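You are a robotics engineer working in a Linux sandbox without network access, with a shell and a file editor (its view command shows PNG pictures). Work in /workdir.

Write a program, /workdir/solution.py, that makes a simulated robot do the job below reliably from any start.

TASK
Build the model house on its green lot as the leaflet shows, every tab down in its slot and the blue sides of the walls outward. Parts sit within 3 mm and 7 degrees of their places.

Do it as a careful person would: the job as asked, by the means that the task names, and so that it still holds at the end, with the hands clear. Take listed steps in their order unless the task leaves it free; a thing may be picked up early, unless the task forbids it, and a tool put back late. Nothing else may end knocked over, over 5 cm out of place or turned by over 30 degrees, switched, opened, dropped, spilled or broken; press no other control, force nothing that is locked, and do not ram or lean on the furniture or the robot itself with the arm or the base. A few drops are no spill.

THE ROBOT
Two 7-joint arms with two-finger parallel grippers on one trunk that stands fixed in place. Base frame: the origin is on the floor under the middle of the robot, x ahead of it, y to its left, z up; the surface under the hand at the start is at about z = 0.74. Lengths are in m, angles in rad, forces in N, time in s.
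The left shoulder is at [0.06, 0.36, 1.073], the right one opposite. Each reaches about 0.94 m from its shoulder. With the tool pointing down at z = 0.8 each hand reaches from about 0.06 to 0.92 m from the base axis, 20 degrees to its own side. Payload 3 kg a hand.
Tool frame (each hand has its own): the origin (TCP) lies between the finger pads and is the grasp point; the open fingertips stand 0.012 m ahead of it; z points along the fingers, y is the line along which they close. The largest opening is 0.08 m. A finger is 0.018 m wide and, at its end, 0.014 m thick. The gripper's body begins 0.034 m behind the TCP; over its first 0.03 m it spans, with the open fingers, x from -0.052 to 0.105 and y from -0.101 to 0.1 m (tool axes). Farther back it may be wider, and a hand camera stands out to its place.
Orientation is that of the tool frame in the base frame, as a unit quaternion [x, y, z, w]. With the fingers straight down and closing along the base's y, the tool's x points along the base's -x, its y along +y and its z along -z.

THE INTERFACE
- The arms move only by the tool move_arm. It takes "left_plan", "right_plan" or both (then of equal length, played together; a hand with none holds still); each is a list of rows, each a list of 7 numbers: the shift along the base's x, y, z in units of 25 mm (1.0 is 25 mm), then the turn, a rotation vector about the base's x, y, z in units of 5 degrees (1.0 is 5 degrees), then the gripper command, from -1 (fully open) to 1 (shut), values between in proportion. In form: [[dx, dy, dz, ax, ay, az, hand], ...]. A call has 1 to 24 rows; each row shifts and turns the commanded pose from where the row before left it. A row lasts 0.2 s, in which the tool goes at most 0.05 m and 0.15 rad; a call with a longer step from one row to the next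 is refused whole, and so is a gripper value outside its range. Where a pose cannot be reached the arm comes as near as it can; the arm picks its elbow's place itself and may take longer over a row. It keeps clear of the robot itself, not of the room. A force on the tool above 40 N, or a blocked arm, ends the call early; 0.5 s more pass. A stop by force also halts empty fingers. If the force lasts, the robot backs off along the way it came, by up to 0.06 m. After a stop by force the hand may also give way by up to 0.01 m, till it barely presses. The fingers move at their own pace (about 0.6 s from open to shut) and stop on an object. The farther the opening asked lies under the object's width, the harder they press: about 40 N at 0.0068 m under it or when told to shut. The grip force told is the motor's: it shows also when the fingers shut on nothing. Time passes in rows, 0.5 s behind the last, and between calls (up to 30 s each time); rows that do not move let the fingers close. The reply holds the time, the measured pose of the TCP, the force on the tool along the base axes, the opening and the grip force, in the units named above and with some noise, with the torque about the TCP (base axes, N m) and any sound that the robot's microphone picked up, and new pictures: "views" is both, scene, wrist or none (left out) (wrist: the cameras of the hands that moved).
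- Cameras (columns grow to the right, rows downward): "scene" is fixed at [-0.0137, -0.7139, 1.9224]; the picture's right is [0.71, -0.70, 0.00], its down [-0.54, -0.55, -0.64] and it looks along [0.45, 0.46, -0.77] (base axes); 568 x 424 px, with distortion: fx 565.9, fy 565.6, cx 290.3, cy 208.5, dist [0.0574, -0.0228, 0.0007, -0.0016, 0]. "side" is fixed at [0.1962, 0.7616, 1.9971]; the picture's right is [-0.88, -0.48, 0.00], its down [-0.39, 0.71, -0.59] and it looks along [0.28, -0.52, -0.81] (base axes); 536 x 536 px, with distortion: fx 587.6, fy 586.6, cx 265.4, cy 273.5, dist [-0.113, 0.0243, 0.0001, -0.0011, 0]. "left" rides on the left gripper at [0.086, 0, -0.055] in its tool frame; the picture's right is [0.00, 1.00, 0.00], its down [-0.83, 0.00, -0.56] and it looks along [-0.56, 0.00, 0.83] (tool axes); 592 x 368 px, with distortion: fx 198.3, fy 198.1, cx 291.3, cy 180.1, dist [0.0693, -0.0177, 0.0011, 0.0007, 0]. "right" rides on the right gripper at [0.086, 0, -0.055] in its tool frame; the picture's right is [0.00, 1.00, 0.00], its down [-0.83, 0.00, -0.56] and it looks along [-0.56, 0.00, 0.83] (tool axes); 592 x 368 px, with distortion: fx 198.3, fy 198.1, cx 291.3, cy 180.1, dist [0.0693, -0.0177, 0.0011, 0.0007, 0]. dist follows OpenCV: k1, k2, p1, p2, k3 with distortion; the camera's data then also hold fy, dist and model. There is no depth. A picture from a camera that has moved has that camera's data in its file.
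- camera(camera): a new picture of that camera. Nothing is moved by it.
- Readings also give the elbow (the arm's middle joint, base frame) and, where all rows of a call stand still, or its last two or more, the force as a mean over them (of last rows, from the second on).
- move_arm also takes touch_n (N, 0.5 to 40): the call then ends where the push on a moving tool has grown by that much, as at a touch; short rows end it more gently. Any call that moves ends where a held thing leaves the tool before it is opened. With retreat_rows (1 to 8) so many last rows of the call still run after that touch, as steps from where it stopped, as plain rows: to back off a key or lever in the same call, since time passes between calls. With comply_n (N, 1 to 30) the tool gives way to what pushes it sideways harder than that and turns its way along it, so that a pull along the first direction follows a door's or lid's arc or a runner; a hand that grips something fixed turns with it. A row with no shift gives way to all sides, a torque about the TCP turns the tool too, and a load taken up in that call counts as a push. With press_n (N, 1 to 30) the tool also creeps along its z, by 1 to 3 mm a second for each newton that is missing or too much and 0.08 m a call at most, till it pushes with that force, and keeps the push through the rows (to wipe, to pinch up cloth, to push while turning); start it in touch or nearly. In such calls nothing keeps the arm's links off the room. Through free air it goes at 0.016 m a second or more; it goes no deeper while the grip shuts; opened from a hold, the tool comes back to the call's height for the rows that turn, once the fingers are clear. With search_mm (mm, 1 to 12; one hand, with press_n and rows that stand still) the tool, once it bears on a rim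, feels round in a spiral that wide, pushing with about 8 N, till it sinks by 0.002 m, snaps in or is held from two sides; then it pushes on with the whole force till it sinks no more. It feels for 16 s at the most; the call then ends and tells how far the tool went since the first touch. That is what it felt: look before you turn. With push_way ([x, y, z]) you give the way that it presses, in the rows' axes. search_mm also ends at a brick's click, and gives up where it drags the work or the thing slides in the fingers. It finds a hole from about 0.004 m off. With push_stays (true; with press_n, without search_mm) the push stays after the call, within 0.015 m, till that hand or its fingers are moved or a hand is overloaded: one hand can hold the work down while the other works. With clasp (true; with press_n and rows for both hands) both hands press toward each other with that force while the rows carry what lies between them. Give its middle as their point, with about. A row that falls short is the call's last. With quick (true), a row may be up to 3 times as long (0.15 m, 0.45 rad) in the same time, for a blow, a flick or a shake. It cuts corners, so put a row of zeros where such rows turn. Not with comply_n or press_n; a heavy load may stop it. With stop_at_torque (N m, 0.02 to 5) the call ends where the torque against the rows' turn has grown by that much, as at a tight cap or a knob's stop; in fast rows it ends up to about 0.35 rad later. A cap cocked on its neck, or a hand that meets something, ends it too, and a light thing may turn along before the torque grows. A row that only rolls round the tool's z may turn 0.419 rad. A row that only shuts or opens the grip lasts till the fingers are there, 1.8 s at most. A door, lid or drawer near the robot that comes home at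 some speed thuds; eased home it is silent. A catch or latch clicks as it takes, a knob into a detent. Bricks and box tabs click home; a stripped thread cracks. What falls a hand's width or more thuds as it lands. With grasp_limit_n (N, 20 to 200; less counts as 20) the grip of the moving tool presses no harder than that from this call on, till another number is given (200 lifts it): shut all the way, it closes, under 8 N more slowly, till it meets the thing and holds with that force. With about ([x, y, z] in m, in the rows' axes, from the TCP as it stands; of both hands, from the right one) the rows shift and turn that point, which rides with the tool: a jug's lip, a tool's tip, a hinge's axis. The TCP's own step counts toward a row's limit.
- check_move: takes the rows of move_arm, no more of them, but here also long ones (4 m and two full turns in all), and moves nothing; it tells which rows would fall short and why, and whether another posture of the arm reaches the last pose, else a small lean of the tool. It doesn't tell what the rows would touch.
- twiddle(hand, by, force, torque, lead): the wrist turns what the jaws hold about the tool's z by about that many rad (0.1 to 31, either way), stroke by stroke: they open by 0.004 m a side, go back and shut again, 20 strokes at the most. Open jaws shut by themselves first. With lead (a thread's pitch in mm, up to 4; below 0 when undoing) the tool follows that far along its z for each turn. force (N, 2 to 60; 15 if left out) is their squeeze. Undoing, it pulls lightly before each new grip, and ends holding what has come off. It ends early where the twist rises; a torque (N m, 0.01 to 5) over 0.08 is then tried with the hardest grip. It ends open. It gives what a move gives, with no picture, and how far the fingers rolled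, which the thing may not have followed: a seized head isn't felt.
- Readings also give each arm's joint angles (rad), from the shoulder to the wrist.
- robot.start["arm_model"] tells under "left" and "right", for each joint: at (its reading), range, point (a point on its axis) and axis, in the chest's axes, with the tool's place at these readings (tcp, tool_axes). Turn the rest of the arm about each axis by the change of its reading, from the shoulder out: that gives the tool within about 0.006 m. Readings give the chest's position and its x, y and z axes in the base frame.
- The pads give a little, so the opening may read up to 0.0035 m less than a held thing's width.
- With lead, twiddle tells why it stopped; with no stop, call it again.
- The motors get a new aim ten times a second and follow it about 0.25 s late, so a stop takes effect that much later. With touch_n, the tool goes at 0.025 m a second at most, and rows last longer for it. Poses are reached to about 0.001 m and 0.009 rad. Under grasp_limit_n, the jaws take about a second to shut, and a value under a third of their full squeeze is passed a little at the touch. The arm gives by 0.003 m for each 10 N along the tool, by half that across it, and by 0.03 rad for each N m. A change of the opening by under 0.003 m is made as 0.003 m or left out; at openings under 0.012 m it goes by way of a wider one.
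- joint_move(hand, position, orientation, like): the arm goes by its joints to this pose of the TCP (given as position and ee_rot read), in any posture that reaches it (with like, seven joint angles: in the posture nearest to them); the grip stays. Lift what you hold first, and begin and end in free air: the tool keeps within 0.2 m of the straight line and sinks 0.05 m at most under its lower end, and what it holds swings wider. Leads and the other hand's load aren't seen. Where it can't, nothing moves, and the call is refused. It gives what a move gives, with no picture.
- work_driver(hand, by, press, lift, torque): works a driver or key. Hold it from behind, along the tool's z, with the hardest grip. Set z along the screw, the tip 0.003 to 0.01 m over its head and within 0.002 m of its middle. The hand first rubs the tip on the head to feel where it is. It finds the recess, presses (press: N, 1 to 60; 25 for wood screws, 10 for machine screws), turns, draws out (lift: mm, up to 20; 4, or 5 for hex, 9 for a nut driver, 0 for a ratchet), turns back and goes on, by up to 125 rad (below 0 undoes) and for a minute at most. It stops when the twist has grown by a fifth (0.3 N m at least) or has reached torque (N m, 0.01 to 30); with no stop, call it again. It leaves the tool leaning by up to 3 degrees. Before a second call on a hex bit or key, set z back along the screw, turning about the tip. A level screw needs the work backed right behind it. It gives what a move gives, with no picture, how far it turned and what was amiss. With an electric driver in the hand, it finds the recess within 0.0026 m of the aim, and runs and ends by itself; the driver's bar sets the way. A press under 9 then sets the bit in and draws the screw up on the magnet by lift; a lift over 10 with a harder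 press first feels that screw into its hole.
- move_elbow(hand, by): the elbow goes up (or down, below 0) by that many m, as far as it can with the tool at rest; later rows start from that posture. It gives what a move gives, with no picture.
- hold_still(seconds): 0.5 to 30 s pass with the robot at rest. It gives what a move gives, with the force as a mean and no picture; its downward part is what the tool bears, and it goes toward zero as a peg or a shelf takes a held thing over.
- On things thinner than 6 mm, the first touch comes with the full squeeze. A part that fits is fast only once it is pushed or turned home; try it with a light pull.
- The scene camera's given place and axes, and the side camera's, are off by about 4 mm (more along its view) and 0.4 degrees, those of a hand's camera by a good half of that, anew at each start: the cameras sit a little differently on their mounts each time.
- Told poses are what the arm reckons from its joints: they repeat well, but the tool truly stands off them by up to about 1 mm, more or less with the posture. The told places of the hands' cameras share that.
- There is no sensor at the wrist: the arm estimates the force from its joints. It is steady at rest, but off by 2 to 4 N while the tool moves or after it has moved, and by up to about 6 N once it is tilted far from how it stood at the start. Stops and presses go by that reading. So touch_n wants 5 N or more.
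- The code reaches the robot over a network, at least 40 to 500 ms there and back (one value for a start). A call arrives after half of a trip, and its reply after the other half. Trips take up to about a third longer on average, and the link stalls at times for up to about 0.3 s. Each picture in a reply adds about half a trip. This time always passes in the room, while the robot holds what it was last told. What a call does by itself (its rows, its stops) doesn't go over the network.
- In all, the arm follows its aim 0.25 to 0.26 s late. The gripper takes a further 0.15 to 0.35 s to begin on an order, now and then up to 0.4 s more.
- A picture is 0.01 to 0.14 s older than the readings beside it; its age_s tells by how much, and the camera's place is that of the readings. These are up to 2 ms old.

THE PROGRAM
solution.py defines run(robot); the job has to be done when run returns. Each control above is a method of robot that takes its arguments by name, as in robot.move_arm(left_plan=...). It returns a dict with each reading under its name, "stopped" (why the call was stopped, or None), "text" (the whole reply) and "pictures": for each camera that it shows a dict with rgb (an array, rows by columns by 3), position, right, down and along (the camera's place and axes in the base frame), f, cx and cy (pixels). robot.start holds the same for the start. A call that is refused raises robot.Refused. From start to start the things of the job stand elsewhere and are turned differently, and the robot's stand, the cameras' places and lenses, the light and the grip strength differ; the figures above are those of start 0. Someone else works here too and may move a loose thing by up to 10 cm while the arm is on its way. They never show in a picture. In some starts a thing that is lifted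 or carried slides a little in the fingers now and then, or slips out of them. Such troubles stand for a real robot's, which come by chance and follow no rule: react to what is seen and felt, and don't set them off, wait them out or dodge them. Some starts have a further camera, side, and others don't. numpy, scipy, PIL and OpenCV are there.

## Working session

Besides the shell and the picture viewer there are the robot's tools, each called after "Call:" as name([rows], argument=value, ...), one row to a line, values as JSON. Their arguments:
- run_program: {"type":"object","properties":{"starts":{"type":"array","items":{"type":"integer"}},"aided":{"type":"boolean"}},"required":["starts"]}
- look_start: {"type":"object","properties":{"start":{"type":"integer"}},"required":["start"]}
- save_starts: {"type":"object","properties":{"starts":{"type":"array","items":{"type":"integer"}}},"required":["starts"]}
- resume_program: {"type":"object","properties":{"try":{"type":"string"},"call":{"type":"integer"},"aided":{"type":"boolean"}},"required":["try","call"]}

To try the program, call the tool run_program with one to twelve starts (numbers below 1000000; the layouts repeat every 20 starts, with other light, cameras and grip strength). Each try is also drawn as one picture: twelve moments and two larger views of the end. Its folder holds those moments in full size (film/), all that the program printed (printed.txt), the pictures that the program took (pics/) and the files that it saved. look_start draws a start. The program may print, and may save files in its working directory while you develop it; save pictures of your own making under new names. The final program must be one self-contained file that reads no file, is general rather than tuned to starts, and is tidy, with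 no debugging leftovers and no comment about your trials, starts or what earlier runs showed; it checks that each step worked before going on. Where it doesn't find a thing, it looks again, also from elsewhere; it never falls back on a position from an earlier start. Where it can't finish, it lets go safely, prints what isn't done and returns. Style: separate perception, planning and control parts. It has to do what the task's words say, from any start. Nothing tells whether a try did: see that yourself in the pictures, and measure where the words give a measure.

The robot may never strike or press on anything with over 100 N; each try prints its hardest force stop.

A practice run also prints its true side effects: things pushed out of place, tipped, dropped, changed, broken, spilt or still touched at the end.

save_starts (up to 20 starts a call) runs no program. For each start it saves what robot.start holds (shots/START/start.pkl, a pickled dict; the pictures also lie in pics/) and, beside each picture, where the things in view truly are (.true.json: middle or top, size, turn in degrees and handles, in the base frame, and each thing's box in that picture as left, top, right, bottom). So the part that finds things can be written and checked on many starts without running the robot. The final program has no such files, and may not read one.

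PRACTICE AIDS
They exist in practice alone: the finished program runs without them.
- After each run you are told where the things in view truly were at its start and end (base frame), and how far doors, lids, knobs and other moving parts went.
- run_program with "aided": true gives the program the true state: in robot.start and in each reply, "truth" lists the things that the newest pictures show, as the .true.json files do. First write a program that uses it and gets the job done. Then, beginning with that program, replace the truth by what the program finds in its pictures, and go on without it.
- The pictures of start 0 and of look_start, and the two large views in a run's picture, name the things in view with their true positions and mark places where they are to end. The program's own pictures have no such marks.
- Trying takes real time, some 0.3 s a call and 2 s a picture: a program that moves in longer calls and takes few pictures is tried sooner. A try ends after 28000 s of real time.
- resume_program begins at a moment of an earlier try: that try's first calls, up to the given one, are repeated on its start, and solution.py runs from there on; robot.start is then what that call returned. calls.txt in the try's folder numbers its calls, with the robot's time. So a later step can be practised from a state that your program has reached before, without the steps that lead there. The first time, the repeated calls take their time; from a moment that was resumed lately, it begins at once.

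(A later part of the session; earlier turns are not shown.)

```bash
cd /workdir && sed -n 330,600p src/d_planning.py; cat src/e_control.py
```

```text
        if not plans[0] or plans[0].cost > 7:
            plans.append(self.by_handover())
        plan = cheapest(plans, 2)
        return plan and plan.pick

    def place(self, arm, grasp, width):
        """The seat to which this arm can bring the part, held as it is."""
        costs = self.seat_costs(arm, Grasps([grasp], [width], [0]))[:, 0]

        def plans():
            for k, in in_order(costs, 200):
                place = self.placing(arm, k, grasp, width, LEEWAY)
                if place:
                    place.cost += costs[k]
                    yield place

        return cheapest(plans(), 6)

    def handover(self, giver, grasp, width):
        """Where the giver holds the part out, and how the other hand takes it so that it can place it."""
        taker = next(arm for arm in self.arms if arm is not giver)
        seats = self.seat_costs(taker, self.grasps)
        relative = inverse(grasp) @ self.grasps.poses
        costs = seats.min(0) + self.grasps.costs + 0.8 * (relative[:, 2, 2] - 0.1) ** 2
        live = np.flatnonzero(np.isfinite(costs))
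        points = self.grasps.probes(relative[live], live)
        for piece in gripper(np.eye(4), width):
            distances = piece.kind.body.distance(apply(inverse(piece.pose), points.reshape(-1, 3)))
            costs[live[(distances.reshape(points.shape[:2]) < 3 * MM).any(1)]] = np.inf
        release = min(width + 9 * MM, WIDEST)
        holding = Obstacles(gripper(np.eye(4), width) + gripper(np.eye(4), release)[:2]
                            + gripper(shift(0, 0, -0.02), release) + gripper(shift(0, 0, -BACK_OFF), release))

        def plans():
            meetings = 0
            for n, in in_order(costs, 150):
                for opening in self.openings(n)[:1]:
                    room = min(holding.room(gripper(backed(relative[n], back), opening), 8 * MM)
                               for back in (0, 0.02, BACK_OFF)) - 2 * MM
                    place = room >= 0 and cheapest((self.can_place(taker, k, n) for k, in in_order(seats[:, n], 6)), 1)
                    if place and meetings < 12:
                        meetings += 1
                        meeting = self.meeting(giver, taker, relative[n], inverse(grasp), max(opening, release))
                        if meeting:
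                            yield SimpleNamespace(
                                giver_tool=meeting.tool, grasp=self.grasps.poses[n], width=self.grasps.widths[n],
                                opening=opening, release=release,
                                cost=costs[n] + tightness(room) + place.cost + meeting.cost)

        return cheapest(plans(), 3)

    def meeting(self, giver, taker, relative, load, opening):
        """A pose for the giver's tool, low over the table, in which both arms are at ease."""
        turns = MEETING_TURNS[(MEETING_TURNS @ relative)[:, 2, 2] < 0.2]
        spots = np.array([(x, y, self.world.table.height + z) for x in (0.42, 0.52, 0.62)
                          for y in (-0.24, -0.12, 0, 0.12, 0.24) for z in (0.13, 0.19, 0.27)])
        tools = np.repeat(turns[None], len(spots), 0)
        tools[..., :3, 3] = spots[:, None]
        below = self.relief.at(spots) - self.world.table.height
        costs = giver.strain(tools) + (8 * (spots[:, 2] - spots[:, 2].min()) + 10 * below)[:, None]
        live = np.isfinite(costs)
        costs[live] += taker.strain(tools[live] @ relative)
        for index in in_order(costs, 60):
            tool, taking = tools[index], tools[index] @ relative
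            starts = backed(tool, BACK_OFF), backed(taking, BACK_OFF)
            giving = giver.shape(tool, opening)
            if (np.isfinite(giver.strain(starts[0]) + taker.strain(starts[1]))
                    and self.scene.room(giving + taker.shape(taking, opening) + [Thing(self.part.kind, tool @ load)],
                                        0.02) >= 0.02
                    and Obstacles(giving[3:]).room(taker.shape(taking, opening)[2:], 0.02) >= 0.02):
                return SimpleNamespace(tool=tool, cost=costs[index])
        return None


MEETING_TURNS = np.array([bring(EZ, way) @ spin for way in sphere_points(60) if way[2] < 0.2 for spin in ANY_TURN[::2]])


def seat_on_lot(world, step):
    """The destination of one step of the leaflet."""
    kind, at, side = step
    stops = [np.eye(4), *kind.leans]
    return Destination([world.lot.pose @ at @ stop @ twin for stop in stops for twin in kind.twins],
                       np.repeat(1.5 * np.arange(len(stops)), len(kind.twins)),
                       world.lot.pose[:3, :2] @ side * 14 * MM)


def wobble(kind, rest):
    """What speaks against leaving a thing in this orientation: how easily it topples, and how far."""
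    corners, weight = apply(rest, kind.body.corners), apply(rest, kind.skin.point.mean(0))
    heights = [apply(other, kind.skin.point.mean(0))[2] - lowest(kind, other) for other in (rest, *kind.rests)]
    foot = corners[corners[:, 2] < corners[:, 2].min() + 0.5 * MM] - weight
    lean = np.arctan2(max(min((foot @ spin[:3, 0]).max() for spin in ANY_TURN), 0), heights[0])
    return (heights[0] - min(heights)) / (8 * MM) * np.exp(-lean / (4 * DEG))


def ground_poses(world, part, count):
    """Poses in which a part could lie on the bare table, away from everything and from the edges, and their costs."""
    table, kind = world.table, part.kind
    spots = table.grid((table.low[0] + 0.09, table.low[1] + 0.15), (0.76, table.high[1] - 0.15), 0.05).reshape(-1, 3)
    free = np.min([thing.kind.body.distance(apply(inverse(thing.pose), spots + 0.005 * EZ))
                   for thing in world.known(part)], 0) - kind.body.radius
    costs = np.linalg.norm((spots - part.middle)[:, :2], axis=1) + 5 * np.exp(-free / 0.03)
    chosen = np.argsort(costs)[:count]
    poses, drawbacks = [], []
    for rest in kind.rests:
        rest = nearest_rest(kind, rest, part.pose)
        lying = np.array(ANY_TURN[::3]) @ shift(-apply(rest, kind.body.middle) * (1, 1, 0) - lowest(kind, rest) * EZ) @ rest
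        poses += [shift(spots[k]) @ at for k in chosen for at in lying]
        drawbacks += [np.repeat(costs[chosen], len(lying)) + wobble(kind, rest)]
    return np.array(poses), np.concatenate(drawbacks)


def best_destination(poses, costs, count):
    chosen = [k for k, in in_order(costs, count)]
    return Destination(poses[chosen], costs[chosen]) if chosen else None


def free_ground(world, part):
    """Anywhere out of the way, lying much as it does now."""
    poses, costs = ground_poses(world, part, 6)
    return best_destination(poses, costs + 3 * np.linalg.norm(poses[:, 2, :3] - part.pose[2, :3], axis=1), 48)


def staging_ground(onward):
    """Places on the table from which one hand can make this transfer."""
    poses, costs = ground_poses(onward.world, onward.part, 30)
    grasps, onward_costs = onward.grasps, []
    for arm in onward.arms:
        placing = onward.seat_costs(arm, grasps) + grasps.costs
        usable = list(itertools.islice((n for k, n in in_order(placing, 400) if onward.can_place(arm, k, n)), 40))
        if usable:
            some = Grasps(grasps.poses[usable], grasps.widths[usable], placing.min(0)[usable])
            onward_costs.append([(onward.rough_costs(arm, at, some) + some.costs).min() for at in poses])
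    return best_destination(poses, costs + np.min(onward_costs, 0), 80) if onward_costs else None


def misfit(part, seat):
    """How far a part is from its seat: aside, above it at its highest, and turned."""
    seat = nearest_twin(part.kind, seat, part.pose)
    offsets = apply(part.pose, part.kind.body.corners) - apply(seat, part.kind.body.corners)
    return SimpleNamespace(aside=np.linalg.norm((part.pose - seat)[:2, 3]), rise=(part.pose - seat)[2, 3],
                           worst=np.linalg.norm(offsets, axis=1).max(), turned=angle_between(part.pose, seat))


class Approach:
    """The last stretch of a part's way into its slot; it follows the lot wherever that is seen to be."""

    def __init__(self, world, part, seat, side):
        self.world, self.part, self.side, self.on_lot = world, part, side, inverse(world.lot.pose) @ seat
        scene, heights = Obstacles(world.known(part), world.table), np.arange(22, 130, 4) * MM
        self.height = next((height for height in heights if scene.room(
            [Thing(part.kind, shift(side) @ seat @ shift(0, 0, height))], 9 * MM) >= 8 * MM), heights[-1])
        self.hover = shift(side) @ seat @ shift(0, 0, self.height)

    @property
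    def seat(self):
        return nearest_twin(self.part.kind, self.world.lot.pose @ self.on_lot, self.part.pose)

    @property
    def offset(self):
        """Where the part is, in the axes of its seat."""
        return (inverse(self.seat) @ self.part.pose)[:3, 3]

    def at(self, rise, aside=0):
        return shift(aside * self.side) @ self.seat @ shift(0, 0, rise)


def burdens(world, part):
    """The other parts that would be carried along or upset if this one were lifted."""
    return [other for other in world.known(part) if other in world.parts and any(
        gap(part.kind.body, shift(0, 0, lift) @ part.pose, other.kind.body, other.pose) < -1.5 * MM
        for lift in (0.006, 0.012, 0.025, 0.04))]


def plan_press(world, arms, part):
    """A tool pose in which the shut fingertips rest on top of a part."""
    corners = apply(part.pose, part.kind.body.corners)
    top = corners[part.kind.body.corners[:, 2] > part.kind.body.high[2] - 1 * MM].mean(0)
    tools = shift(top + 12 * MM * EZ) @ turn(EY, np.pi) @ np.array(ANY_TURN)
    costs = np.array([arm.strain(tools) for arm in arms])

    def plans():
        for a, k in in_order(costs, 48):
            scene = Obstacles(world.known(part), world.table, arms[1 - a].parked)
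            room = min(scene.room(arms[a].shape(backed(tools[k], back), 0)) for back in (-8 * MM, 0.02))
            if room >= 0:
                yield SimpleNamespace(arm=arms[a], tool=tools[k], cost=costs[a, k] + tightness(room))

    return cheapest(plans(), 10)


def plan_route(arm, start, goal, opening, new_opening, load, scene):
    """Legs of tool poses on the lowest way that is clear (back and up; onward across, down and in), or None.

    The fingers change their opening once the hand is up. load is the held part, posed in the tool's frame.
    """
    def room(tool, width, wanted):
        movers = arm.shape(tool, width) + ([Thing(load.kind, tool @ load.pose)] if load else [])
        return scene.room(movers, max(wanted, 0) + 1 * MM, wanted)

    def clear(tools, width, wanted):
        return all(room(tool, width, wanted) >= wanted for tool in tools)

    def legs(*stops):
        return [between(a, b, 0.015, 1) for a, b in zip(stops, stops[1:]) if distance_between(a, b) > 1e-6]

    feet = [[backed(end, back) for back in (0, 0.05, 0.1) if not back or not load and np.isfinite(arm.strain(backed(end, back)))]
            for end in (start, goal)]
    slacks = [min(room(end, width, -1), 0) - 2 * MM for end, width in ((start, opening), (goal, new_opening))]
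    far = np.linalg.norm((goal - start)[:2, 3]) > 0.05
    bottom = max(min(start[2, 3], goal[2, 3]), scene.floor + (0.12 if far and not load else 0))
    for wanted in (0.012, 0.004) if load else (0.022, 0.006):
        for first, last in itertools.product(*feet):
            for height in np.arange(bottom, scene.floor + 0.42, 0.02):
                up, over = [shift(0, 0, max(0, height - end[2, 3])) @ end for end in (first, last)]
                across = list(arm.sweep(up, over))
                if (np.isfinite(arm.strain(np.array(across[len(across) // 4:]))).all()
                        and clear([up, *across[::-1]], max(opening, new_opening), wanted)):
                    out, down = legs(start, first, up), legs(over, last, goal)
                    if clear(sum(out, []), opening, slacks[0]) and clear(sum(down, []), new_opening, slacks[1]):
                        return SimpleNamespace(up=out, onward=[across, *down])
                    break
    return None


def camera_tool(position, yaw, pitch):
    """The tool pose that puts the camera here, heading along yaw and pitched this far up from straight down."""
    axes = np.array([[0, 1, 0], [1, 0, 0], [0, 0, -1.0]]).T
    return shift(position) @ turn(EZ, yaw) @ turn(EY, -pitch) @ pose(axes) @ inverse(CAMERA_ON_TOOL)


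@lru_cache(None)
def sight_poses():
    """Lines of sight onto the origin, and tool poses with the camera at the origin that look along them."""
    lines, tools, askew = [], [], []
    for azimuth, elevation, aside in itertools.product(np.arange(0, 360, 15) * DEG, np.array([24, 36, 48, 60, 74]) * DEG,
                                                       (-28 * DEG, 0, 28 * DEG)):
        lines.append(np.r_[np.cos(elevation) * np.array([np.cos(azimuth), np.sin(azimuth)]), -np.sin(elevation)])
        tools.append(camera_tool(np.zeros(3), azimuth + aside, 104 * DEG - elevation))
        askew.append(abs(aside))
    return np.array(lines), np.array(tools), np.array(askew)


def plan_view(arm, start, points, distance, scene, screens, avoid=(), elevation=50, room=0.025):
    """A tool pose from which the camera sees these points, from a side unlike the lines to avoid."""
    lines, tools, askew = [np.concatenate([array] * 3) for array in sight_poses()]
    ranges = np.repeat(distance * np.array([1, 1.18, 1.4]), len(lines) // 3)
    eyes = points.mean(0) - ranges[:, None] * lines
    tools[:, :3, 3] += eyes
    costs = (arm.strain(tools) + askew + 2 * (ranges / distance - 1) + (np.arcsin(-lines[:, 2]) / DEG - elevation) ** 2 / 900
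             + np.linalg.norm(tools[:, :3, 3] - start[:3, 3], axis=1) + 0.1 * (3 - (tools * start)[:, :3, :3].sum((1, 2))))
    for line in avoid:
        costs += 3 * np.exp(-(np.arccos(np.clip(lines @ line, -1, 1)) / (35 * DEG)) ** 2)

    def plans():
        for k, in in_order(costs, 600):
            if scene.room(arm.shape(tools[k], WIDEST), room + 1 * MM, room) >= room:
                yield SimpleNamespace(arm=arm, tool=tools[k], cost=costs[k] + 5 * screens.hidden(points, eyes[k]).mean())

    return cheapest(plans(), 30)


# =============================================================================================
# Control
# =============================================================================================

# Strides and swings per row of 0.2 s.
TRAVEL, CARRY, CAREFUL, GUARDED, CREEP = (0.045, 0.14), (0.022, 0.1), (0.008, 0.05), (0.0025, 0.02), (0.001, 0.01)
TOUCH = 7.0
ROWS_PER_CALL = 24


class Dropped(Setback):
    def __init__(self, part):
        super().__init__('the %s slipped out of the fingers' % part.kind.name)
        self.part = part


def paced(start, legs):
    """One pose per row along legs of (poses, pace); the tool comes to rest at the end of each."""
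    rows = []
    for poses, (stride, swing) in legs:
        path = [rows[-1] if rows else start, *poses]
        spans = [max(distance_between(a, b) / stride, angle_between(a, b) / swing, 1e-9) for a, b in zip(path, path[1:])]
        marks = np.r_[0, np.cumsum(spans)]
        for mark in np.linspace(0, marks[-1], int(np.ceil(marks[-1])) + 1)[1:]:
            k = min(np.searchsorted(marks, mark), len(spans))
            rows.append(nudge(path[k - 1], difference(path[k], path[k - 1]) * (mark - marks[k - 1]) / spans[k - 1]))
        rows.append(path[-1])
    return rows


class Hand:
    """One arm and its gripper: moves them, and keeps track of what they hold."""

    def __init__(self, rig, name):
        self.rig, self.name, self.arm, self.eye = rig, name, Arm(name, rig.robot.start), Eye()
        self.opening = WIDEST
        self.part = self.grasp = self.part_width = self.held_width = None

    def read(self, what):
        return np.array(self.rig.reading['%s_%s' % (self.name, what)])

    @property
    def tool(self):
        return pose(Rotation.from_quat(self.read('ee_rot')).as_matrix(), self.read('position'))

    @property
    def width(self):
        return float(self.read('gripper_width'))

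    @property
    def shape(self):
        return self.arm.shape(self.tool, self.width, self.read('joint angles'))

    @property
    def slouch(self):
        """How far the elbow has strayed from the top of its circle."""
        return np.linalg.norm(self.read('elbow') - self.arm.links(self.tool[:3, 3], self.tool[:3, 2]).elbow)

    def is_at(self, goal, distance, angle):
        return distance_between(self.tool, goal) < distance and angle_between(self.tool, goal) < angle

    def rows(self, poses):
        """The rows that lead from the first of these poses through the others."""
        steps = [difference(b, a) / np.repeat([25 * MM, 5 * DEG], 3) for a, b in zip(poses, poses[1:])]
        return [[*step.tolist(), 1 - float(self.opening) / 0.04] for step in steps]

    def track_load(self):
        """Carry the held part's pose along, and notice when it is gone."""
        if self.part:
            self.part.pose = self.tool @ inverse(self.grasp)
            slipped = '(%s hand): the held thing left' % self.name in (self.rig.reading['stopped'] or '')
            if slipped or self.width < 0.45 * self.held_width:
                part, self.part = self.part, None
                raise Dropped(part)

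    def follow(self, legs, pace):
        """Go through free air, and check that the hand got there."""
        if not legs:
            return
        goal = legs[-1][-1]
        stopped = self.rig.play({self: paced(self.tool, [(leg, pace) for leg in legs])})
        if not stopped and not self.is_at(goal, 3 * MM, 2 * DEG) and self.is_at(goal, 12 * MM, 5 * DEG):
            stopped = self.rig.play({self: paced(self.tool, [([goal], CAREFUL)])})
        if stopped or not self.is_at(goal, 5 * MM, 3 * DEG):
            raise Setback('the %s hand did not get where it was sent' % self.name)

    def feel(self, *stages, touch=TOUCH):
        """Go to each (pose, pace) in turn, stopping at a touch. Returns whether something was touched."""
        return bool(self.rig.play({self: paced(self.tool, [([goal], pace) for goal, pace in stages])}, touch_n=touch))

    def grope(self, way, force, breadth):
        """Push along a way while feeling round for the hole."""
        self.rig.play({self: [self.tool] * 2}, press_n=force, search_mm=breadth / MM, push_way=way.tolist())

    def raise_elbow(self):
        if self.slouch > 0.07:
            self.rig.call('move_elbow', hand=self.name, by=0.2)

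    def unwind(self):
        """Take up the plain posture again, if the joints have wandered from it; the hand must be in free air."""
        tool = self.tool
        plain = self.arm.plain_posture(tool)
        if self.slouch > 0.07 or abs(self.read('joint angles')[0] - plain[0]) > 0.9:
            self.rig.call('joint_move', hand=self.name, position=tool[:3, 3].tolist(),
                          orientation=Rotation.from_matrix(tool[:3, :3]).as_quat().tolist(), like=plain.tolist())

    def set_opening(self, opening):
        if abs(opening - self.opening) > 2 * MM:
            self.opening = opening
            self.rig.play({self: [self.tool]})

    def take(self, part, grasp, width):
        """Close on a part, and check by the opening that it is between the fingers."""
        self.set_opening(0)
        if not max(width - 5 * MM, 1 * MM) < self.width < width + 4 * MM:
            raise Setback('the fingers did not close on the ' + part.kind.name)
        self.part, self.grasp, self.part_width, self.held_width = part, grasp, width, self.width

    def let_go(self, opening):
        """Open, and draw back along the fingers."""
        self.part = None
        self.set_opening(opening)
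        self.rig.play({self: paced(self.tool, [([backed(self.tool, 12 * MM)], (0.005, 0.05)),
                                               ([backed(self.tool, BACK_OFF)], CARRY)])})


class Rig:
    """The robot: its two hands and its latest readings."""

    def __init__(self, robot):
        self.robot, self.reading = robot, robot.start
        self.hands = [Hand(self, name) for name in ('left', 'right')]

    def other(self, hand):
        return self.hands[hand is self.hands[0]]

    def holder(self, part):
        return next((hand for hand in self.hands if hand.part is part), None)

    def hand_of(self, arm):
        return next(hand for hand in self.hands if hand.arm is arm)

    def call(self, control, **arguments):
        try:
            self.reading = getattr(self.robot, control)(**arguments)
        except self.robot.Refused as refusal:
            raise Setback(refusal) from None
        for hand in self.hands:
            hand.track_load()

    def play(self, paths, **guards):
        """Play one pose per row for each hand given. Returns why the robot stopped early, or None."""
        count = max(map(len, paths.values()))
        paths = {hand: [hand.tool, *path, *path[-1:] * (count - len(path))] for hand, path in paths.items()}
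        for first in range(0, count, ROWS_PER_CALL):
            pieces = {hand: path[first:first + ROWS_PER_CALL + 1] for hand, path in paths.items()}
            if not all(hand.is_at(piece[0], 12 * MM, 5 * DEG) for hand, piece in pieces.items()):
                return 'fell short'
            self.call('move_arm', **{hand.name + '_plan': hand.rows(piece) for hand, piece in pieces.items()}, **guards)
            if self.reading['stopped']:
                return self.reading['stopped']
        return None

    def move_both(self, goals):
        """Both empty hands at once, on straight lines high above the table."""
        if self.play({hand: paced(hand.tool, [(hand.arm.sweep(hand.tool, goal), TRAVEL)])
                      for hand, goal in zip(self.hands, goals)}):
            raise Setback('the hands were stopped on their way')

    def picture(self, hand, world):
        picture = self.robot.camera(camera=hand.name)['pictures'][hand.name]
        robot_parts = fingers(hand.tool, hand.width) + self.other(hand).shape
        return View(hand.eye, picture, robot_parts, world.known(), world.table)
```

```bash
cd /workdir && cat src/f_job.py; cat dev/hooks.py
```

```text
# =============================================================================================
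# The job
# =============================================================================================

SURVEY_SPOTS = [(0.36, 0.17), (0.6, 0.17), (0.6, 0.46), (0.36, 0.46)]
OVERSHOOT = 1.5 * MM
ATTEMPTS = 12


def landmarks(kind, at):
    """A few points spread over a thing, for a camera to aim at."""
    return apply(at, kind.skin.point[:40].astype(float))


class Scout:
    """Gets the hands about, and keeps the world up to date with what their cameras see."""

    def __init__(self, rig, world):
        self.rig, self.world = rig, world

    def try_travel(self, hand, goal, opening=None, close=False):
        """Take a hand to a pose, if there is a clear way; `close` lets it come right up to the other hand."""
        things, other, table = self.world.known(hand.part), self.rig.other(hand).shape, self.world.table
        scene = Obstacles(things + other, table) if close else Obstacles(things, table, other)
        load = hand.part and Thing(hand.part.kind, inverse(hand.grasp))
        legs = plan_route(hand.arm, hand.tool, goal, hand.width, opening or hand.width, load, scene)
        if legs is None:
            return False
        if opening and abs(opening - hand.opening) > 2 * MM:
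            hand.follow(legs.up, TRAVEL)
            hand.opening, legs.up = opening, []
        hand.follow(legs.up + legs.onward, CARRY if load else TRAVEL)
        hand.raise_elbow()
        return True

    def travel(self, hand, goal, opening=None, close=False):
        if not self.try_travel(hand, goal, opening, close):
            raise Setback('the %s hand has no clear way' % hand.name)

    def park(self, hand):
        """Take an empty hand out of the way. Returns whether it is there."""
        if hand.is_at(hand.arm.parking, 0.03, 5 * DEG):
            return True
        if hand.part or not self.try_travel(hand, hand.arm.parking, close=True):
            return False
        hand.unwind()
        return True

    def go_alone(self, hand, goal, opening=None):
        """Take a hand to a pose, with the other one out of the way if it can be."""
        parked = self.park(self.rig.other(hand))
        if not self.try_travel(hand, goal, opening, close=not parked):
            self.park(hand)
            self.park(self.rig.other(hand))
            self.travel(hand, goal, opening, close=True)

    def picture(self, hand):
        return self.rig.picture(hand, self.world)

    def look_at(self, points, distance, earlier, subject, hands=None):
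        """A view of these points, from another side than the earlier views."""
        world, plans = self.world, []
        avoid = [unit(points.mean(0) - view.camera[:3, 3]) for view in earlier]
        for hand in hands or [hand for hand in self.rig.hands if not hand.part]:
            other = self.rig.other(hand)
            scene = Obstacles(world.known(), world.table, other.shape if other.part else other.arm.parked)
            plans.append(plan_view(hand.arm, hand.tool, points, distance, scene, Obstacles(world.known(subject)), avoid))
        plan = cheapest(plans, 2)
        if not plan:
            raise Setback('no camera can get a view')
        hand = self.rig.hand_of(plan.arm)
        self.go_alone(hand, plan.tool, WIDEST)
        return self.picture(hand)

    def look_round(self, thing, distance, hands=None):
        """Three views of a thing from different sides."""
        views = []
        for _ in range(3):
            views.append(self.look_at(landmarks(thing.kind, thing.pose), distance, views, thing, hands))
        self.world.review(views)
        return views

    def post_observer(self, worker, points, stops):
        """Bring the other hand to where it sees these points from the side, clear of the worker's next stops."""
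        world, hand = self.world, self.rig.other(worker)
        working = worker.shape + [piece for stop in stops for piece in worker.arm.shape(stop, worker.width + 0.01)]
        line = unit(points.mean(0) - (worker.tool @ CAMERA_ON_TOOL)[:3, 3])
        plan = plan_view(hand.arm, hand.tool, points, 0.25, Obstacles(world.known(), world.table, working),
                         Obstacles(world.known(worker.part) + worker.shape), [line, line * (-1, -1, 1)], 30, 0.014)
        return [hand] if plan and self.try_travel(hand, plan.tool, WIDEST) else []

    def sweep_table(self, pitch, yaw):
        views = []
        for hand in self.rig.hands:
            if hand.tool[2, 3] < self.world.table.height + 0.24 and not self.park(hand):
                raise Setback('the %s hand has no clear way' % hand.name)
            hand.set_opening(WIDEST)
        for x, y in SURVEY_SPOTS:
            self.rig.move_both([camera_tool((x, y * hand.arm.side, 1.1), yaw * hand.arm.side * DEG, pitch * DEG)
                                for hand in self.rig.hands])
            views += [self.picture(hand) for hand in self.rig.hands]
        return views

    def survey(self):
        """Find everything, and calibrate both cameras on the lot."""
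        world, views = self.world, self.sweep_table(28, 0)
        world.table.find_edges(views)
        world.stand.pose = find_stand(views, world.table)
        self.find_all(world.bases, views)
        world.calibrate(views)
        world.fill_rack()
        self.find_all(sorted((part for part in world.parts if part.kind not in RACK_ORDER),
                             key=lambda part: -part.kind.skin.area), views)
        world.calibrate(views + [view for hand in self.rig.hands for view in self.look_round(world.lot, 0.22, [hand])])

    def find_all(self, things, views):
        spots = [self.world.find(thing, views)[1] for thing in things]
        for thing, spot in zip(things, spots):
            if thing.pose is None and not (spot is not None and self.examine(thing, spot, 0.24, 0.15)):
                self.hunt(thing, views)

    def examine(self, thing, spot, distance, radius):
        """Look at a spot from several sides till the thing is found there. Returns the views, or None."""
        views = []
        for count in (2, 3, 5):
            points = spot + 0.03 * sphere_points(20) if thing.pose is None else landmarks(thing.kind, thing.pose)
            while len(views) < count:
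                views.append(self.look_at(points, distance, views, thing))
            self.world.review(views, thing)
            sure, likeliest = self.world.find(thing, views, (spot, radius))
            if sure and (np.linalg.norm(likeliest - spot) < 0.04 and distance < 0.25 or count > 2):
                return views
            if likeliest is not None and (sure or count > 2):
                spot, distance, thing.pose = likeliest, 0.2, thing.pose if sure else None
        return None

    def hunt(self, thing, views=None):
        """Search the whole table for a thing, and look closer at the likeliest place."""
        for pitch, yaw in ((28, 0), (42, 35), (15, -35)):
            thing.pose = None
            if not views:
                views = self.sweep_table(pitch, yaw)
                self.world.review(views)
            likeliest = self.world.find(thing, views)[1]
            if likeliest is not None and (views := self.examine(thing, likeliest, 0.24, 0.15)):
                return views
            views = None
        thing.pose = None
        raise Impasse('the %s is not to be found' % thing.kind.name)

    def locate(self, thing, distance=0.2, radius=0.15):
        """Make sure where a thing is. Returns the views that show it."""
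        return thing.pose is not None and self.examine(thing, thing.middle, distance, radius) or self.hunt(thing)


class Builder:
    """Works through the leaflet, looking before each move and checking after it."""

    def __init__(self, robot):
        self.rig, self.world = Rig(robot), World()
        self.scout, self.arms = Scout(self.rig, self.world), [hand.arm for hand in self.rig.hands]
        self.steps = dict(zip(self.world.parts, LEAFLET_STEPS))
        self.failed_grasps = {part: [] for part in self.steps}
        self.placed = []

    def build(self):
        self.persist(self.scout.survey)
        for part in self.steps:
            if part.kind is ROOF:
                self.mend()
            self.persist(self.install, part)
            self.placed.append(part)
        self.mend()

    def mend(self):
        """Look the house over, and see again to every part that does not sit right."""
        doubtful = self.persist(self.inspect)
        self.placed = [part for part in self.placed if part not in doubtful]
        for part in doubtful:
            self.persist(self.install, part)
            self.placed.append(part)

    def persist(self, action, *arguments):
        """Try an action again and again, putting things straight after each setback."""
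        setback = None
        for _ in range(ATTEMPTS):
            try:
                if setback:
                    self.recover(setback)
                return action(*arguments)
            except Setback as latest:
                setback = latest
                print('setback:', setback)
        raise Impasse(setback)

    def recover(self, setback):
        """Free the hands, and look for what was dropped."""
        for hand in self.rig.hands:
            if not hand.part and hand.opening == 0:
                hand.let_go(min(hand.width + 12 * MM, WIDEST))
        if isinstance(setback, Dropped):
            part = setback.part
            part.pose = Relief(self.world.known(part), self.world.table).rest(part.kind, part.pose[None])[0]
            self.scout.locate(part, 0.3, 0.3)

    def seat(self, part):
        return self.world.lot.pose @ self.steps[part][1]

    def destination(self, part):
        return seat_on_lot(self.world, self.steps[part])

    def transfer(self, part, destination):
        return Transfer(self.world, self.arms, part, destination, self.failed_grasps[part])

    def is_seated(self, part, slack=1.0):
        off = misfit(part, self.seat(part))
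        return off.aside < 1.8 * MM * slack and off.rise < 1.4 * MM * slack and off.turned < 3.5 * DEG * slack

    def is_started(self, part):
        off = misfit(part, self.seat(part))
        return off.aside < 2.8 * MM and off.rise < 5.5 * MM and off.turned < 12 * DEG

    def inspect(self):
        """The placed parts that a look round the house does not show seated."""
        world, views, doubtful = self.world, self.scout.look_round(self.world.lot, 0.25), []
        for part in self.placed:
            believed = part.pose
            fit, _ = world.fit_with_lot(part, loose_freedom(part), views[0], views[1:])
            seated, part.pose = fit.covered < 500 or fit.good and self.is_seated(part, 1.3), believed
            if not seated or not self.is_started(part):
                doubtful.append(part)
        return doubtful

    def install(self, part):
        """Bring one part to its seat, from whatever state it is in."""
        if not self.rig.holder(part):
            views = self.scout.locate(part)
            if self.is_started(part) and self.check(part, views):
                return
            self.fetch(part)
        place = self.arrange(part, self.destination(part))
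        if not place:
            self.put_down(part, staging_ground(self.transfer(part, self.destination(part))))
            raise Setback('the %s has to be taken anew' % part.kind.name)
        watchers = self.insert(self.rig.holder(part), place)
        if not self.check(part, [self.scout.picture(hand) for hand in watchers]):
            raise Setback('the %s is not seen to be seated' % part.kind.name)

    def check(self, part, views):
        """Whether the part is seated; one that has only started into its slot is pressed home first."""
        for force in (10, 20, None):
            fit, _ = self.world.fit_with_lot(part, loose_freedom(part), views[0], views[1:])
            if not fit.good or not self.is_started(part):
                return False
            if self.is_seated(part, 1.0 if force else 1.5):
                part.pose = nearest_twin(part.kind, self.seat(part), part.pose)
                return True
            if force:
                self.press(part, force)
                views = self.scout.locate(part)
        return False

    def press(self, part, force):
        plan = plan_press(self.world, self.arms, part)
        if not plan:
            raise Setback('there is no room to press the ' + part.kind.name)
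        hand, rise = self.rig.hand_of(plan.arm), max(misfit(part, self.seat(part)).rise, 0)
        self.scout.go_alone(hand, backed(plan.tool, 0.02), 1 * MM)
        hand.feel((backed(plan.tool, 4 * MM), GUARDED), (backed(plan.tool, -rise - 7 * MM), CREEP), touch=force)
        hand.follow([[backed(plan.tool, BACK_OFF)]], CAREFUL)
        part.pose = nearest_twin(part.kind, self.seat(part), part.pose)

    def fetch(self, part):
        """Pick a part up, after clearing away whatever lies on it or bars the way to it."""
        world = self.world
        for burden in burdens(world, part):
            if burden not in self.placed:
                self.set_aside(burden)
                self.scout.locate(part)
        transfer = self.transfer(part, self.destination(part))
        pick = transfer.pick()
        if not pick and (staging := staging_ground(transfer)):
            pick = self.transfer(part, staging).pick()
        if not pick:
            loose = [other for other in world.known(part) if other in world.parts and other not in self.placed]
            nearest = min(loose, key=lambda other: gap(part.kind.body, part.pose, other.kind.body, other.pose, 0.12),
                          default=None)
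            if nearest and gap(part.kind.body, part.pose, nearest.kind.body, nearest.pose, 0.12) < 0.12:
                self.set_aside(nearest)
            raise Setback('there is no room to take the ' + part.kind.name)
        self.pick_up(part, pick)

    def set_aside(self, part):
        if not self.rig.holder(part):
            self.scout.locate(part)
            pick = self.transfer(part, free_ground(self.world, part)).pick()
            if not pick:
                raise Setback('the %s cannot be moved out of the way' % part.kind.name)
            self.pick_up(part, pick)
        self.put_down(part)
        self.scout.locate(part)

    def pick_up(self, part, pick):
        hand = self.rig.hand_of(pick.arm)
        self.scout.go_alone(hand, backed(part.pose @ pick.grasp, BACK_OFF), pick.opening)
        if not self.world.confirm(part, self.scout.picture(hand)):
            self.failed_grasps[part].append(pick.grasp)
            raise Setback('the %s is not seen where it was' % part.kind.name)
        self.close_in(hand, part, pick)
        taken_at = hand.tool
        if hand.feel((shift(0, 0, 14 * MM) @ taken_at, GUARDED), touch=2 * TOUCH):
            hand.feel((taken_at, CREEP))
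            hand.let_go(pick.opening)
            self.failed_grasps[part].append(pick.grasp)
            raise Setback('the %s does not come free' % part.kind.name)

    def close_in(self, hand, part, plan):
        tool = part.pose @ plan.grasp
        self.failed_grasps[part].append(plan.grasp)
        touched = hand.feel((backed(tool, 0.03), CAREFUL), (backed(tool, 6 * MM), GUARDED)) or hand.feel((tool, CREEP))
        if touched and distance_between(hand.tool, tool) > 2.5 * MM:
            hand.follow([[backed(tool, BACK_OFF)]], CAREFUL)
            raise Setback('the fingers met something on their way to the ' + part.kind.name)
        hand.take(part, plan.grasp, plan.width)
        self.failed_grasps[part].pop()

    def arrange(self, part, destination):
        """How the held part gets to a destination, after a handover if it needs one; None if it cannot."""
        hand, transfer = self.rig.holder(part), self.transfer(part, destination)
        place = transfer.place(hand.arm, hand.grasp, hand.part_width)
        if not place and (passing := transfer.handover(hand.arm, hand.grasp, hand.part_width)):
            self.hand_over(hand, passing)
            hand = self.rig.holder(part)
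            place = transfer.place(hand.arm, hand.grasp, hand.part_width)
        return place

    def hand_over(self, giver, passing):
        taker, part = self.rig.other(giver), giver.part
        self.scout.go_alone(giver, passing.giver_tool)
        self.scout.travel(taker, backed(part.pose @ passing.grasp, BACK_OFF), passing.opening, close=True)
        expected = part.pose
        if self.world.fit_in_hand(part, giver.tool, [self.scout.picture(hand) for hand in (taker, giver)]):
            giver.grasp = inverse(part.pose) @ giver.tool
        moved = difference(part.pose @ passing.grasp, expected @ passing.grasp)
        if np.linalg.norm(moved[:3]) > 5 * MM or np.linalg.norm(moved[3:]) > 6 * DEG:
            raise Setback('the %s has shifted in the fingers' % part.kind.name)
        self.close_in(taker, part, passing)
        giver.let_go(passing.release)
        self.scout.park(giver)

    def put_down(self, part, destination=None):
        """Lay the held part on the table, if it can be at the given destination."""
        place = destination and self.arrange(part, destination) or self.arrange(part, free_ground(self.world, part))
        if not place:
            raise Setback('there is nowhere to put the %s down' % part.kind.name)
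        hand = self.rig.holder(part)
        tool = place.seat @ hand.grasp
        self.scout.go_alone(hand, shift(0, 0, 0.025) @ tool)
        hand.feel((shift(0, 0, 8 * MM) @ tool, GUARDED), (shift(0, 0, -0.5 * MM) @ tool, CREEP))
        hand.let_go(place.opening)

    def insert(self, hand, place):
        """Put the held part into its slot and let go. Returns the hands whose cameras see it."""
        part = hand.part
        approach = Approach(self.world, part, place.seat, self.destination(part).side)
        self.scout.go_alone(hand, approach.hover @ hand.grasp)
        seated = approach.at(0) @ hand.grasp
        points = np.vstack([landmarks(part.kind, at)[::2] for at in (part.pose, approach.at(0))])
        watchers = [hand, *self.scout.post_observer(hand, points, [seated, backed(seated, BACK_OFF)])]
        for groping in (False, True, True):
            self.line_up(watchers, approach, place)
            self.lower(hand, approach, groping)
            if self.sight(watchers) and self.is_started(part):
                hand.let_go(place.opening)
                return watchers
            hand.feel((shift(0, 0, approach.height - approach.offset[2]) @ hand.tool, GUARDED), touch=2 * TOUCH)
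        raise Setback('the %s does not go in' % part.kind.name)

    def line_up(self, watchers, approach, place):
        """Bring the held part over its slot as the cameras see them both."""
        hand, part = watchers[0], approach.part
        for _ in range(3):
            if not self.sight(watchers) and not self.sight(watchers):
                self.put_down(part)
                raise Setback('the %s cannot be made out in the fingers' % part.kind.name)
            hover = approach.at(approach.height, 1) @ hand.grasp
            if not hand.is_at(hover, 15 * MM, 10 * DEG) or not self.transfer(part, self.destination(part)).placing(
                    hand.arm, place.index, hand.grasp, hand.part_width, LEEWAY):
                raise Setback('the %s or the lot has shifted' % part.kind.name)
            if hand.is_at(hover, 4 * MM, 2 * DEG):
                return
            hand.feel((hover, GUARDED))

    def lower(self, hand, approach, groping):
        """Down to the slot in ever shorter steps that take out the arm's errors, then home."""
        entry = approach.part.kind.entry

        def tool(rise, aside=0):
            return approach.at(rise, aside) @ hand.grasp

        stops = [tool(approach.height, 1), tool(entry + 5 * MM, 1), tool(entry + 5 * MM)]
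        touched = hand.feel(*[(stop, GUARDED) for stop in stops])
        for rise in (3.5 * MM, 2.5 * MM, 1.7 * MM, 1.2 * MM):
            touched = touched or hand.feel((tool(entry + rise), CREEP))
            if np.linalg.norm(approach.offset[:2]) < 0.25 * MM:
                break
        if not touched:
            hand.feel((tool(-OVERSHOOT), CREEP))
        rise = approach.offset[2]
        if 1.2 * MM < rise < entry + 3 * MM and (groping or rise < entry - 1.5 * MM):
            hand.grope(-approach.seat[:3, 2], 10, 3 * MM)

    def sight(self, watchers):
        """Measure how the part is held and where the lot is. Returns whether both are plainly seen."""
        hand, world = watchers[0], self.world
        views = [self.scout.picture(watcher) for watcher in watchers]
        world.review(views, hand.part)
        seen = world.fit_in_hand(hand.part, hand.tool, views, with_lot=True)
        hand.grasp = inverse(hand.part.pose) @ hand.tool
        return seen

    def withdraw(self):
        """Lay down whatever is still held, and take both hands away."""
        for hand in self.rig.hands:
            if hand.part:
                self.put_down(hand.part)
        hands = sorted(self.rig.hands, key=lambda hand: -hand.tool[2, 3])
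        if not all([self.scout.park(hand) for hand in hands]) and not all([self.scout.park(hand) for hand in hands]):
            raise Setback('the hands have no clear way back')

    def release(self):
        """The last resort: lower what is held straight down onto whatever is there, and let go."""
        for hand in self.rig.hands:
            if hand.part:
                drop = lowest(hand.part.kind, hand.part.pose) - self.world.table.height
                hand.feel((shift(0, 0, -drop) @ hand.tool, GUARDED))
                hand.let_go(min(hand.width + 12 * MM, WIDEST))


def run(robot):
    builder = Builder(robot)
    for stage in (builder.build, lambda: builder.persist(builder.withdraw), builder.release):
        try:
            stage()
        except (Impasse, Setback) as reason:
            print('stopped:', reason)
    missing = [part.kind.name for part in builder.steps if part not in builder.placed]
    print('not done: ' + ', '.join(missing) if missing else 'the house is built')


# ---- development hooks ----
import os as _os, time as _time, pickle as _pickle, traceback as _tb, functools as _ft
np.set_printoptions(precision=1, suppress=True, linewidth=200)
_S = SimpleNamespace(log=None, depth=0, n=0, t=0.0, builder=None, truth=None, rec=None, npic=0)
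def _log(*a):
    if _S.log: print('%4d %5.0f %4.0f %s%s' % (_S.n, _S.t, _time.process_time(), ' ' * _S.depth, ' '.join(map(str, a))), file=_S.log, flush=True)
def _mm(v): return np.round(np.asarray(v) * 1e3, 1)
def _six(d): return '%s %s' % (_mm(d[:3]), np.round(d[3:] / DEG, 1))
def _name(a):
    if isinstance(a, Thing): return a.kind.name
    if isinstance(a, Hand): return a.name
    if isinstance(a, float): return '%.3f' % a
    if isinstance(a, Exception): return repr(a)
    return ''
def _wrap(owner, name, after=None, before=None):
    f = getattr(owner, name) if not isinstance(owner, dict) else owner[name]
    @_ft.wraps(f)
    def g(*a, **k):
        pre = before(*a, **k) if before else None
        if not after: _log(name, *filter(None, map(_name, a)))
        _S.depth += 1
        try: r = f(*a, **k)
        finally: _S.depth -= 1
        if after:
            m = after(r, pre, *a, **k)
            if m: _log(name, m)
        return r
    if isinstance(owner, dict): owner[name] = g
    else: setattr(owner, name, g)
_TN = {'hall wall': 'notched hall wall', 'gable': 'gable wall', 'lot': 'model lot'}
def _err(th):
    if not _S.truth or th.pose is None: return ''
    key = th.kind.name.split()[0]
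    c = [t for t in _S.truth if key in t['name']]
    if not c: return ''
    t = min(c, key=lambda t: np.linalg.norm(th.middle - t['centre']))
    return 'ERR%s' % _mm(th.middle - t['centre'])
def _fit(f): return 'c%.1f e%.2f n%.0f %s' % (f.colour, f.edges, f.covered, 'ok' if f.good else 'BAD')
def _off(part):
    b = _S.builder
    if part not in b.steps or b.world.lot.pose is None: return ''
    s = nearest_twin(part.kind, b.seat(part), part.pose); d = difference(inverse(s) @ part.pose, np.eye(4))
    return 'seat ' + _six(d) if np.linalg.norm(d[:3]) < .1 else ''
def _tilt(T): return 'tilt%.0f' % (np.arccos(np.clip(-T[2, 2], -1, 1)) / DEG)
for _n in ('install', 'recover', 'press', 'set_aside', 'pick_up', 'hand_over', 'put_down', 'insert', 'withdraw', 'mend', 'lower'):
    if hasattr(Builder, _n): _wrap(Builder, _n)
for _n in ('survey', 'hunt', 'locate', 'sweep_table'): _wrap(Scout, _n)
_wrap(globals(), 'search', lambda r, p, kind, views, *a, **k: '%s v%d %s' % (kind.name, len(views), r and '%s at %s z%s %s' % (_fit(r[1]), _mm(r[0].middle).round(), np.round(r[0].pose[:3, 2] * 100), _err(r[0]))))
_wrap(World, 'absent', lambda r, p, *a: r and str([t.kind.name for t in r]))
_wrap(World, 'calibrate', lambda r, p, w, views: ' | '.join(_six(difference(h.eye.mount, np.eye(4))) for h in _S.builder.rig.hands) + ' table %.1f %s' % (w.table.height * 1e3, _err(w.lot)))
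_J = []
_wrap(globals(), 'judge', lambda r, p, *a: _J.__setitem__(slice(None), [r]))
_wrap(World, 'confirm', lambda r, p, w, part, *a: '%s %s %s %s' % (r, _fit(_J[0]), _six(difference(part.pose, p)), _err(part)), lambda w, part, *a: part.pose)
_wrap(World, 'fit_in_hand', lambda r, p, w, part, tool, *a, **k: '%s in tool %s %s' % (r, _six(difference(inverse(tool) @ part.pose, inverse(tool) @ p)), _err(part)), lambda w, part, *a, **k: part.pose)
_wrap(World, 'fit_with_lot', lambda r, p, w, part, f, own, others: 'part %s lot %s dlot %s %s slack %s' % (_fit(r[0]), _fit(r[1]), _six(difference(w.lot.pose, p)), _off(part), [_six(difference(v.slack, np.eye(4))) for v in others]), lambda w, *a: w.lot.pose)
_wrap(Transfer, 'pick', lambda r, p, t: r and '%s %s g%s o%.0f' % (r.arm.name, _tilt(t.part.pose @ r.grasp), _mm(r.grasp[:3, 3]), r.opening * 1e3) or 'NONE')
_wrap(Transfer, 'place', lambda r, p, t, arm, g, w: r and '%s %s k%d c%.1f' % (arm.name, _tilt(r.seat @ g), r.index, r.cost) or 'NONE')
def _force(h): return np.array(h.rig.reading[h.name + '_force'])
_wrap(Hand, 'feel', lambda r, p, h, *st, **k: '%s %s left %s F%s w%.1f' % (h.name, 'TOUCH' if r else '-', _six(difference(h.tool, st[-1][0])), _force(h), h.width * 1e3))
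_wrap(Hand, 'grope', lambda r, p, h, *a: '%s F%s %s' % (_six(difference(h.tool, p)), _force(h), h.rig.reading['stopped']), lambda h, *a: h.tool)
_wrap(Hand, 'take', lambda r, p, h, *a: 'w%.1f F%s' % (h.width * 1e3, _force(h)))
def _noroute(r, p, *a):
    if r: return
    _S.noroute = getattr(_S, 'noroute', 0) + 1
    if _S.noroute < 4:
        arm, start, goal, o, no, load, scene = a
        _pickle.dump((arm.name, start, goal, o, no, load and (load.kind.name, load.pose), [(t.kind.name, t.pose) for t in scene.things], scene.berths, scene.floor), open(_S.log.name + '.route%d' % _S.noroute, 'wb'))
    return a[0].name + ' NONE'
_wrap(globals(), 'plan_route', _noroute)
_wrap(Scout, 'post_observer', lambda r, p, s, w, pts, st: r and 'd %s' % _mm(pts.mean(0) - (r[0].tool @ CAMERA_ON_TOOL)[:3, 3]).round() or 'NONE')
_wrap(Hand, 'raise_elbow', lambda r, p, h: p > .07 and '%s %.2f->%.2f' % (h.name, p, h.slouch), lambda h: h.slouch)
_wrap(Hand, 'unwind', lambda r, p, h: p[0] != _S.n and '%s %.2f->%.2f %s' % (h.name, p[1], h.slouch, h.read('joint angles')), lambda h: (_S.n, h.slouch))
_wrap(Builder, 'inspect', lambda r, p, b: str([t.kind.name for t in r]))
_wrap(Table, 'find_edges', lambda r, p, t, v: '%s %s' % (_mm(t.low), _mm(t.high)))
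_wrap(Builder, '__init__', lambda r, p, b, *a: setattr(_S, 'builder', b))
class _Robot:
    def __init__(s, robot):
        s.robot, s.start, s.Refused = robot, robot.start, robot.Refused
        s.keep('start', {}, robot.start)
    def keep(s, name, k, r):
        if r.get('truth'):
            _S.truth = r['truth']
        if _S.rec:
            q = dict(r); q.pop('text', None) if r.get('truth') else None
            q['pictures'] = {n: dict(p, rgb=cv2.imencode('.png', p['rgb'], [cv2.IMWRITE_PNG_COMPRESSION, 1])[1]) for n, p in (r.get('pictures') or {}).items() if name != 'start'}
            _pickle.dump((name, k, q), _S.rec); _S.rec.flush()
    def __getattr__(s, name):
        def call(**k):
            r = getattr(s.robot, name)(**k); _S.n += 1; _S.t = r.get('t', _S.t)
            s.keep(name, k, r)
            if r.get('stopped') and 'as much as was asked' not in r['stopped']: _log('STOPPED', r['stopped'][:150])
            for line in r.get('text', '').split('\n'):
                if 'sound' in line.lower() or 'heard' in line.lower(): _log('SOUND', line[:100])
            return r
        return call
_run, _print = run, print
def _say(*a, **k):
    if 'file' not in k: _log('SAY', *a)
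    _print(*a, **k)
print = _say
def run(robot, replay=None):
    _S.log = replay or open('log.txt', 'w'); _S.rec = None if replay else open('rec.pkl', 'wb')
    try: _run(_Robot(robot))
    except Exception: _log(_tb.format_exc()); _print(_tb.format_exc()[-600:])
    _print('calls', _S.n, 'sim', round(_S.t), 'cpu', round(_time.process_time()))
```

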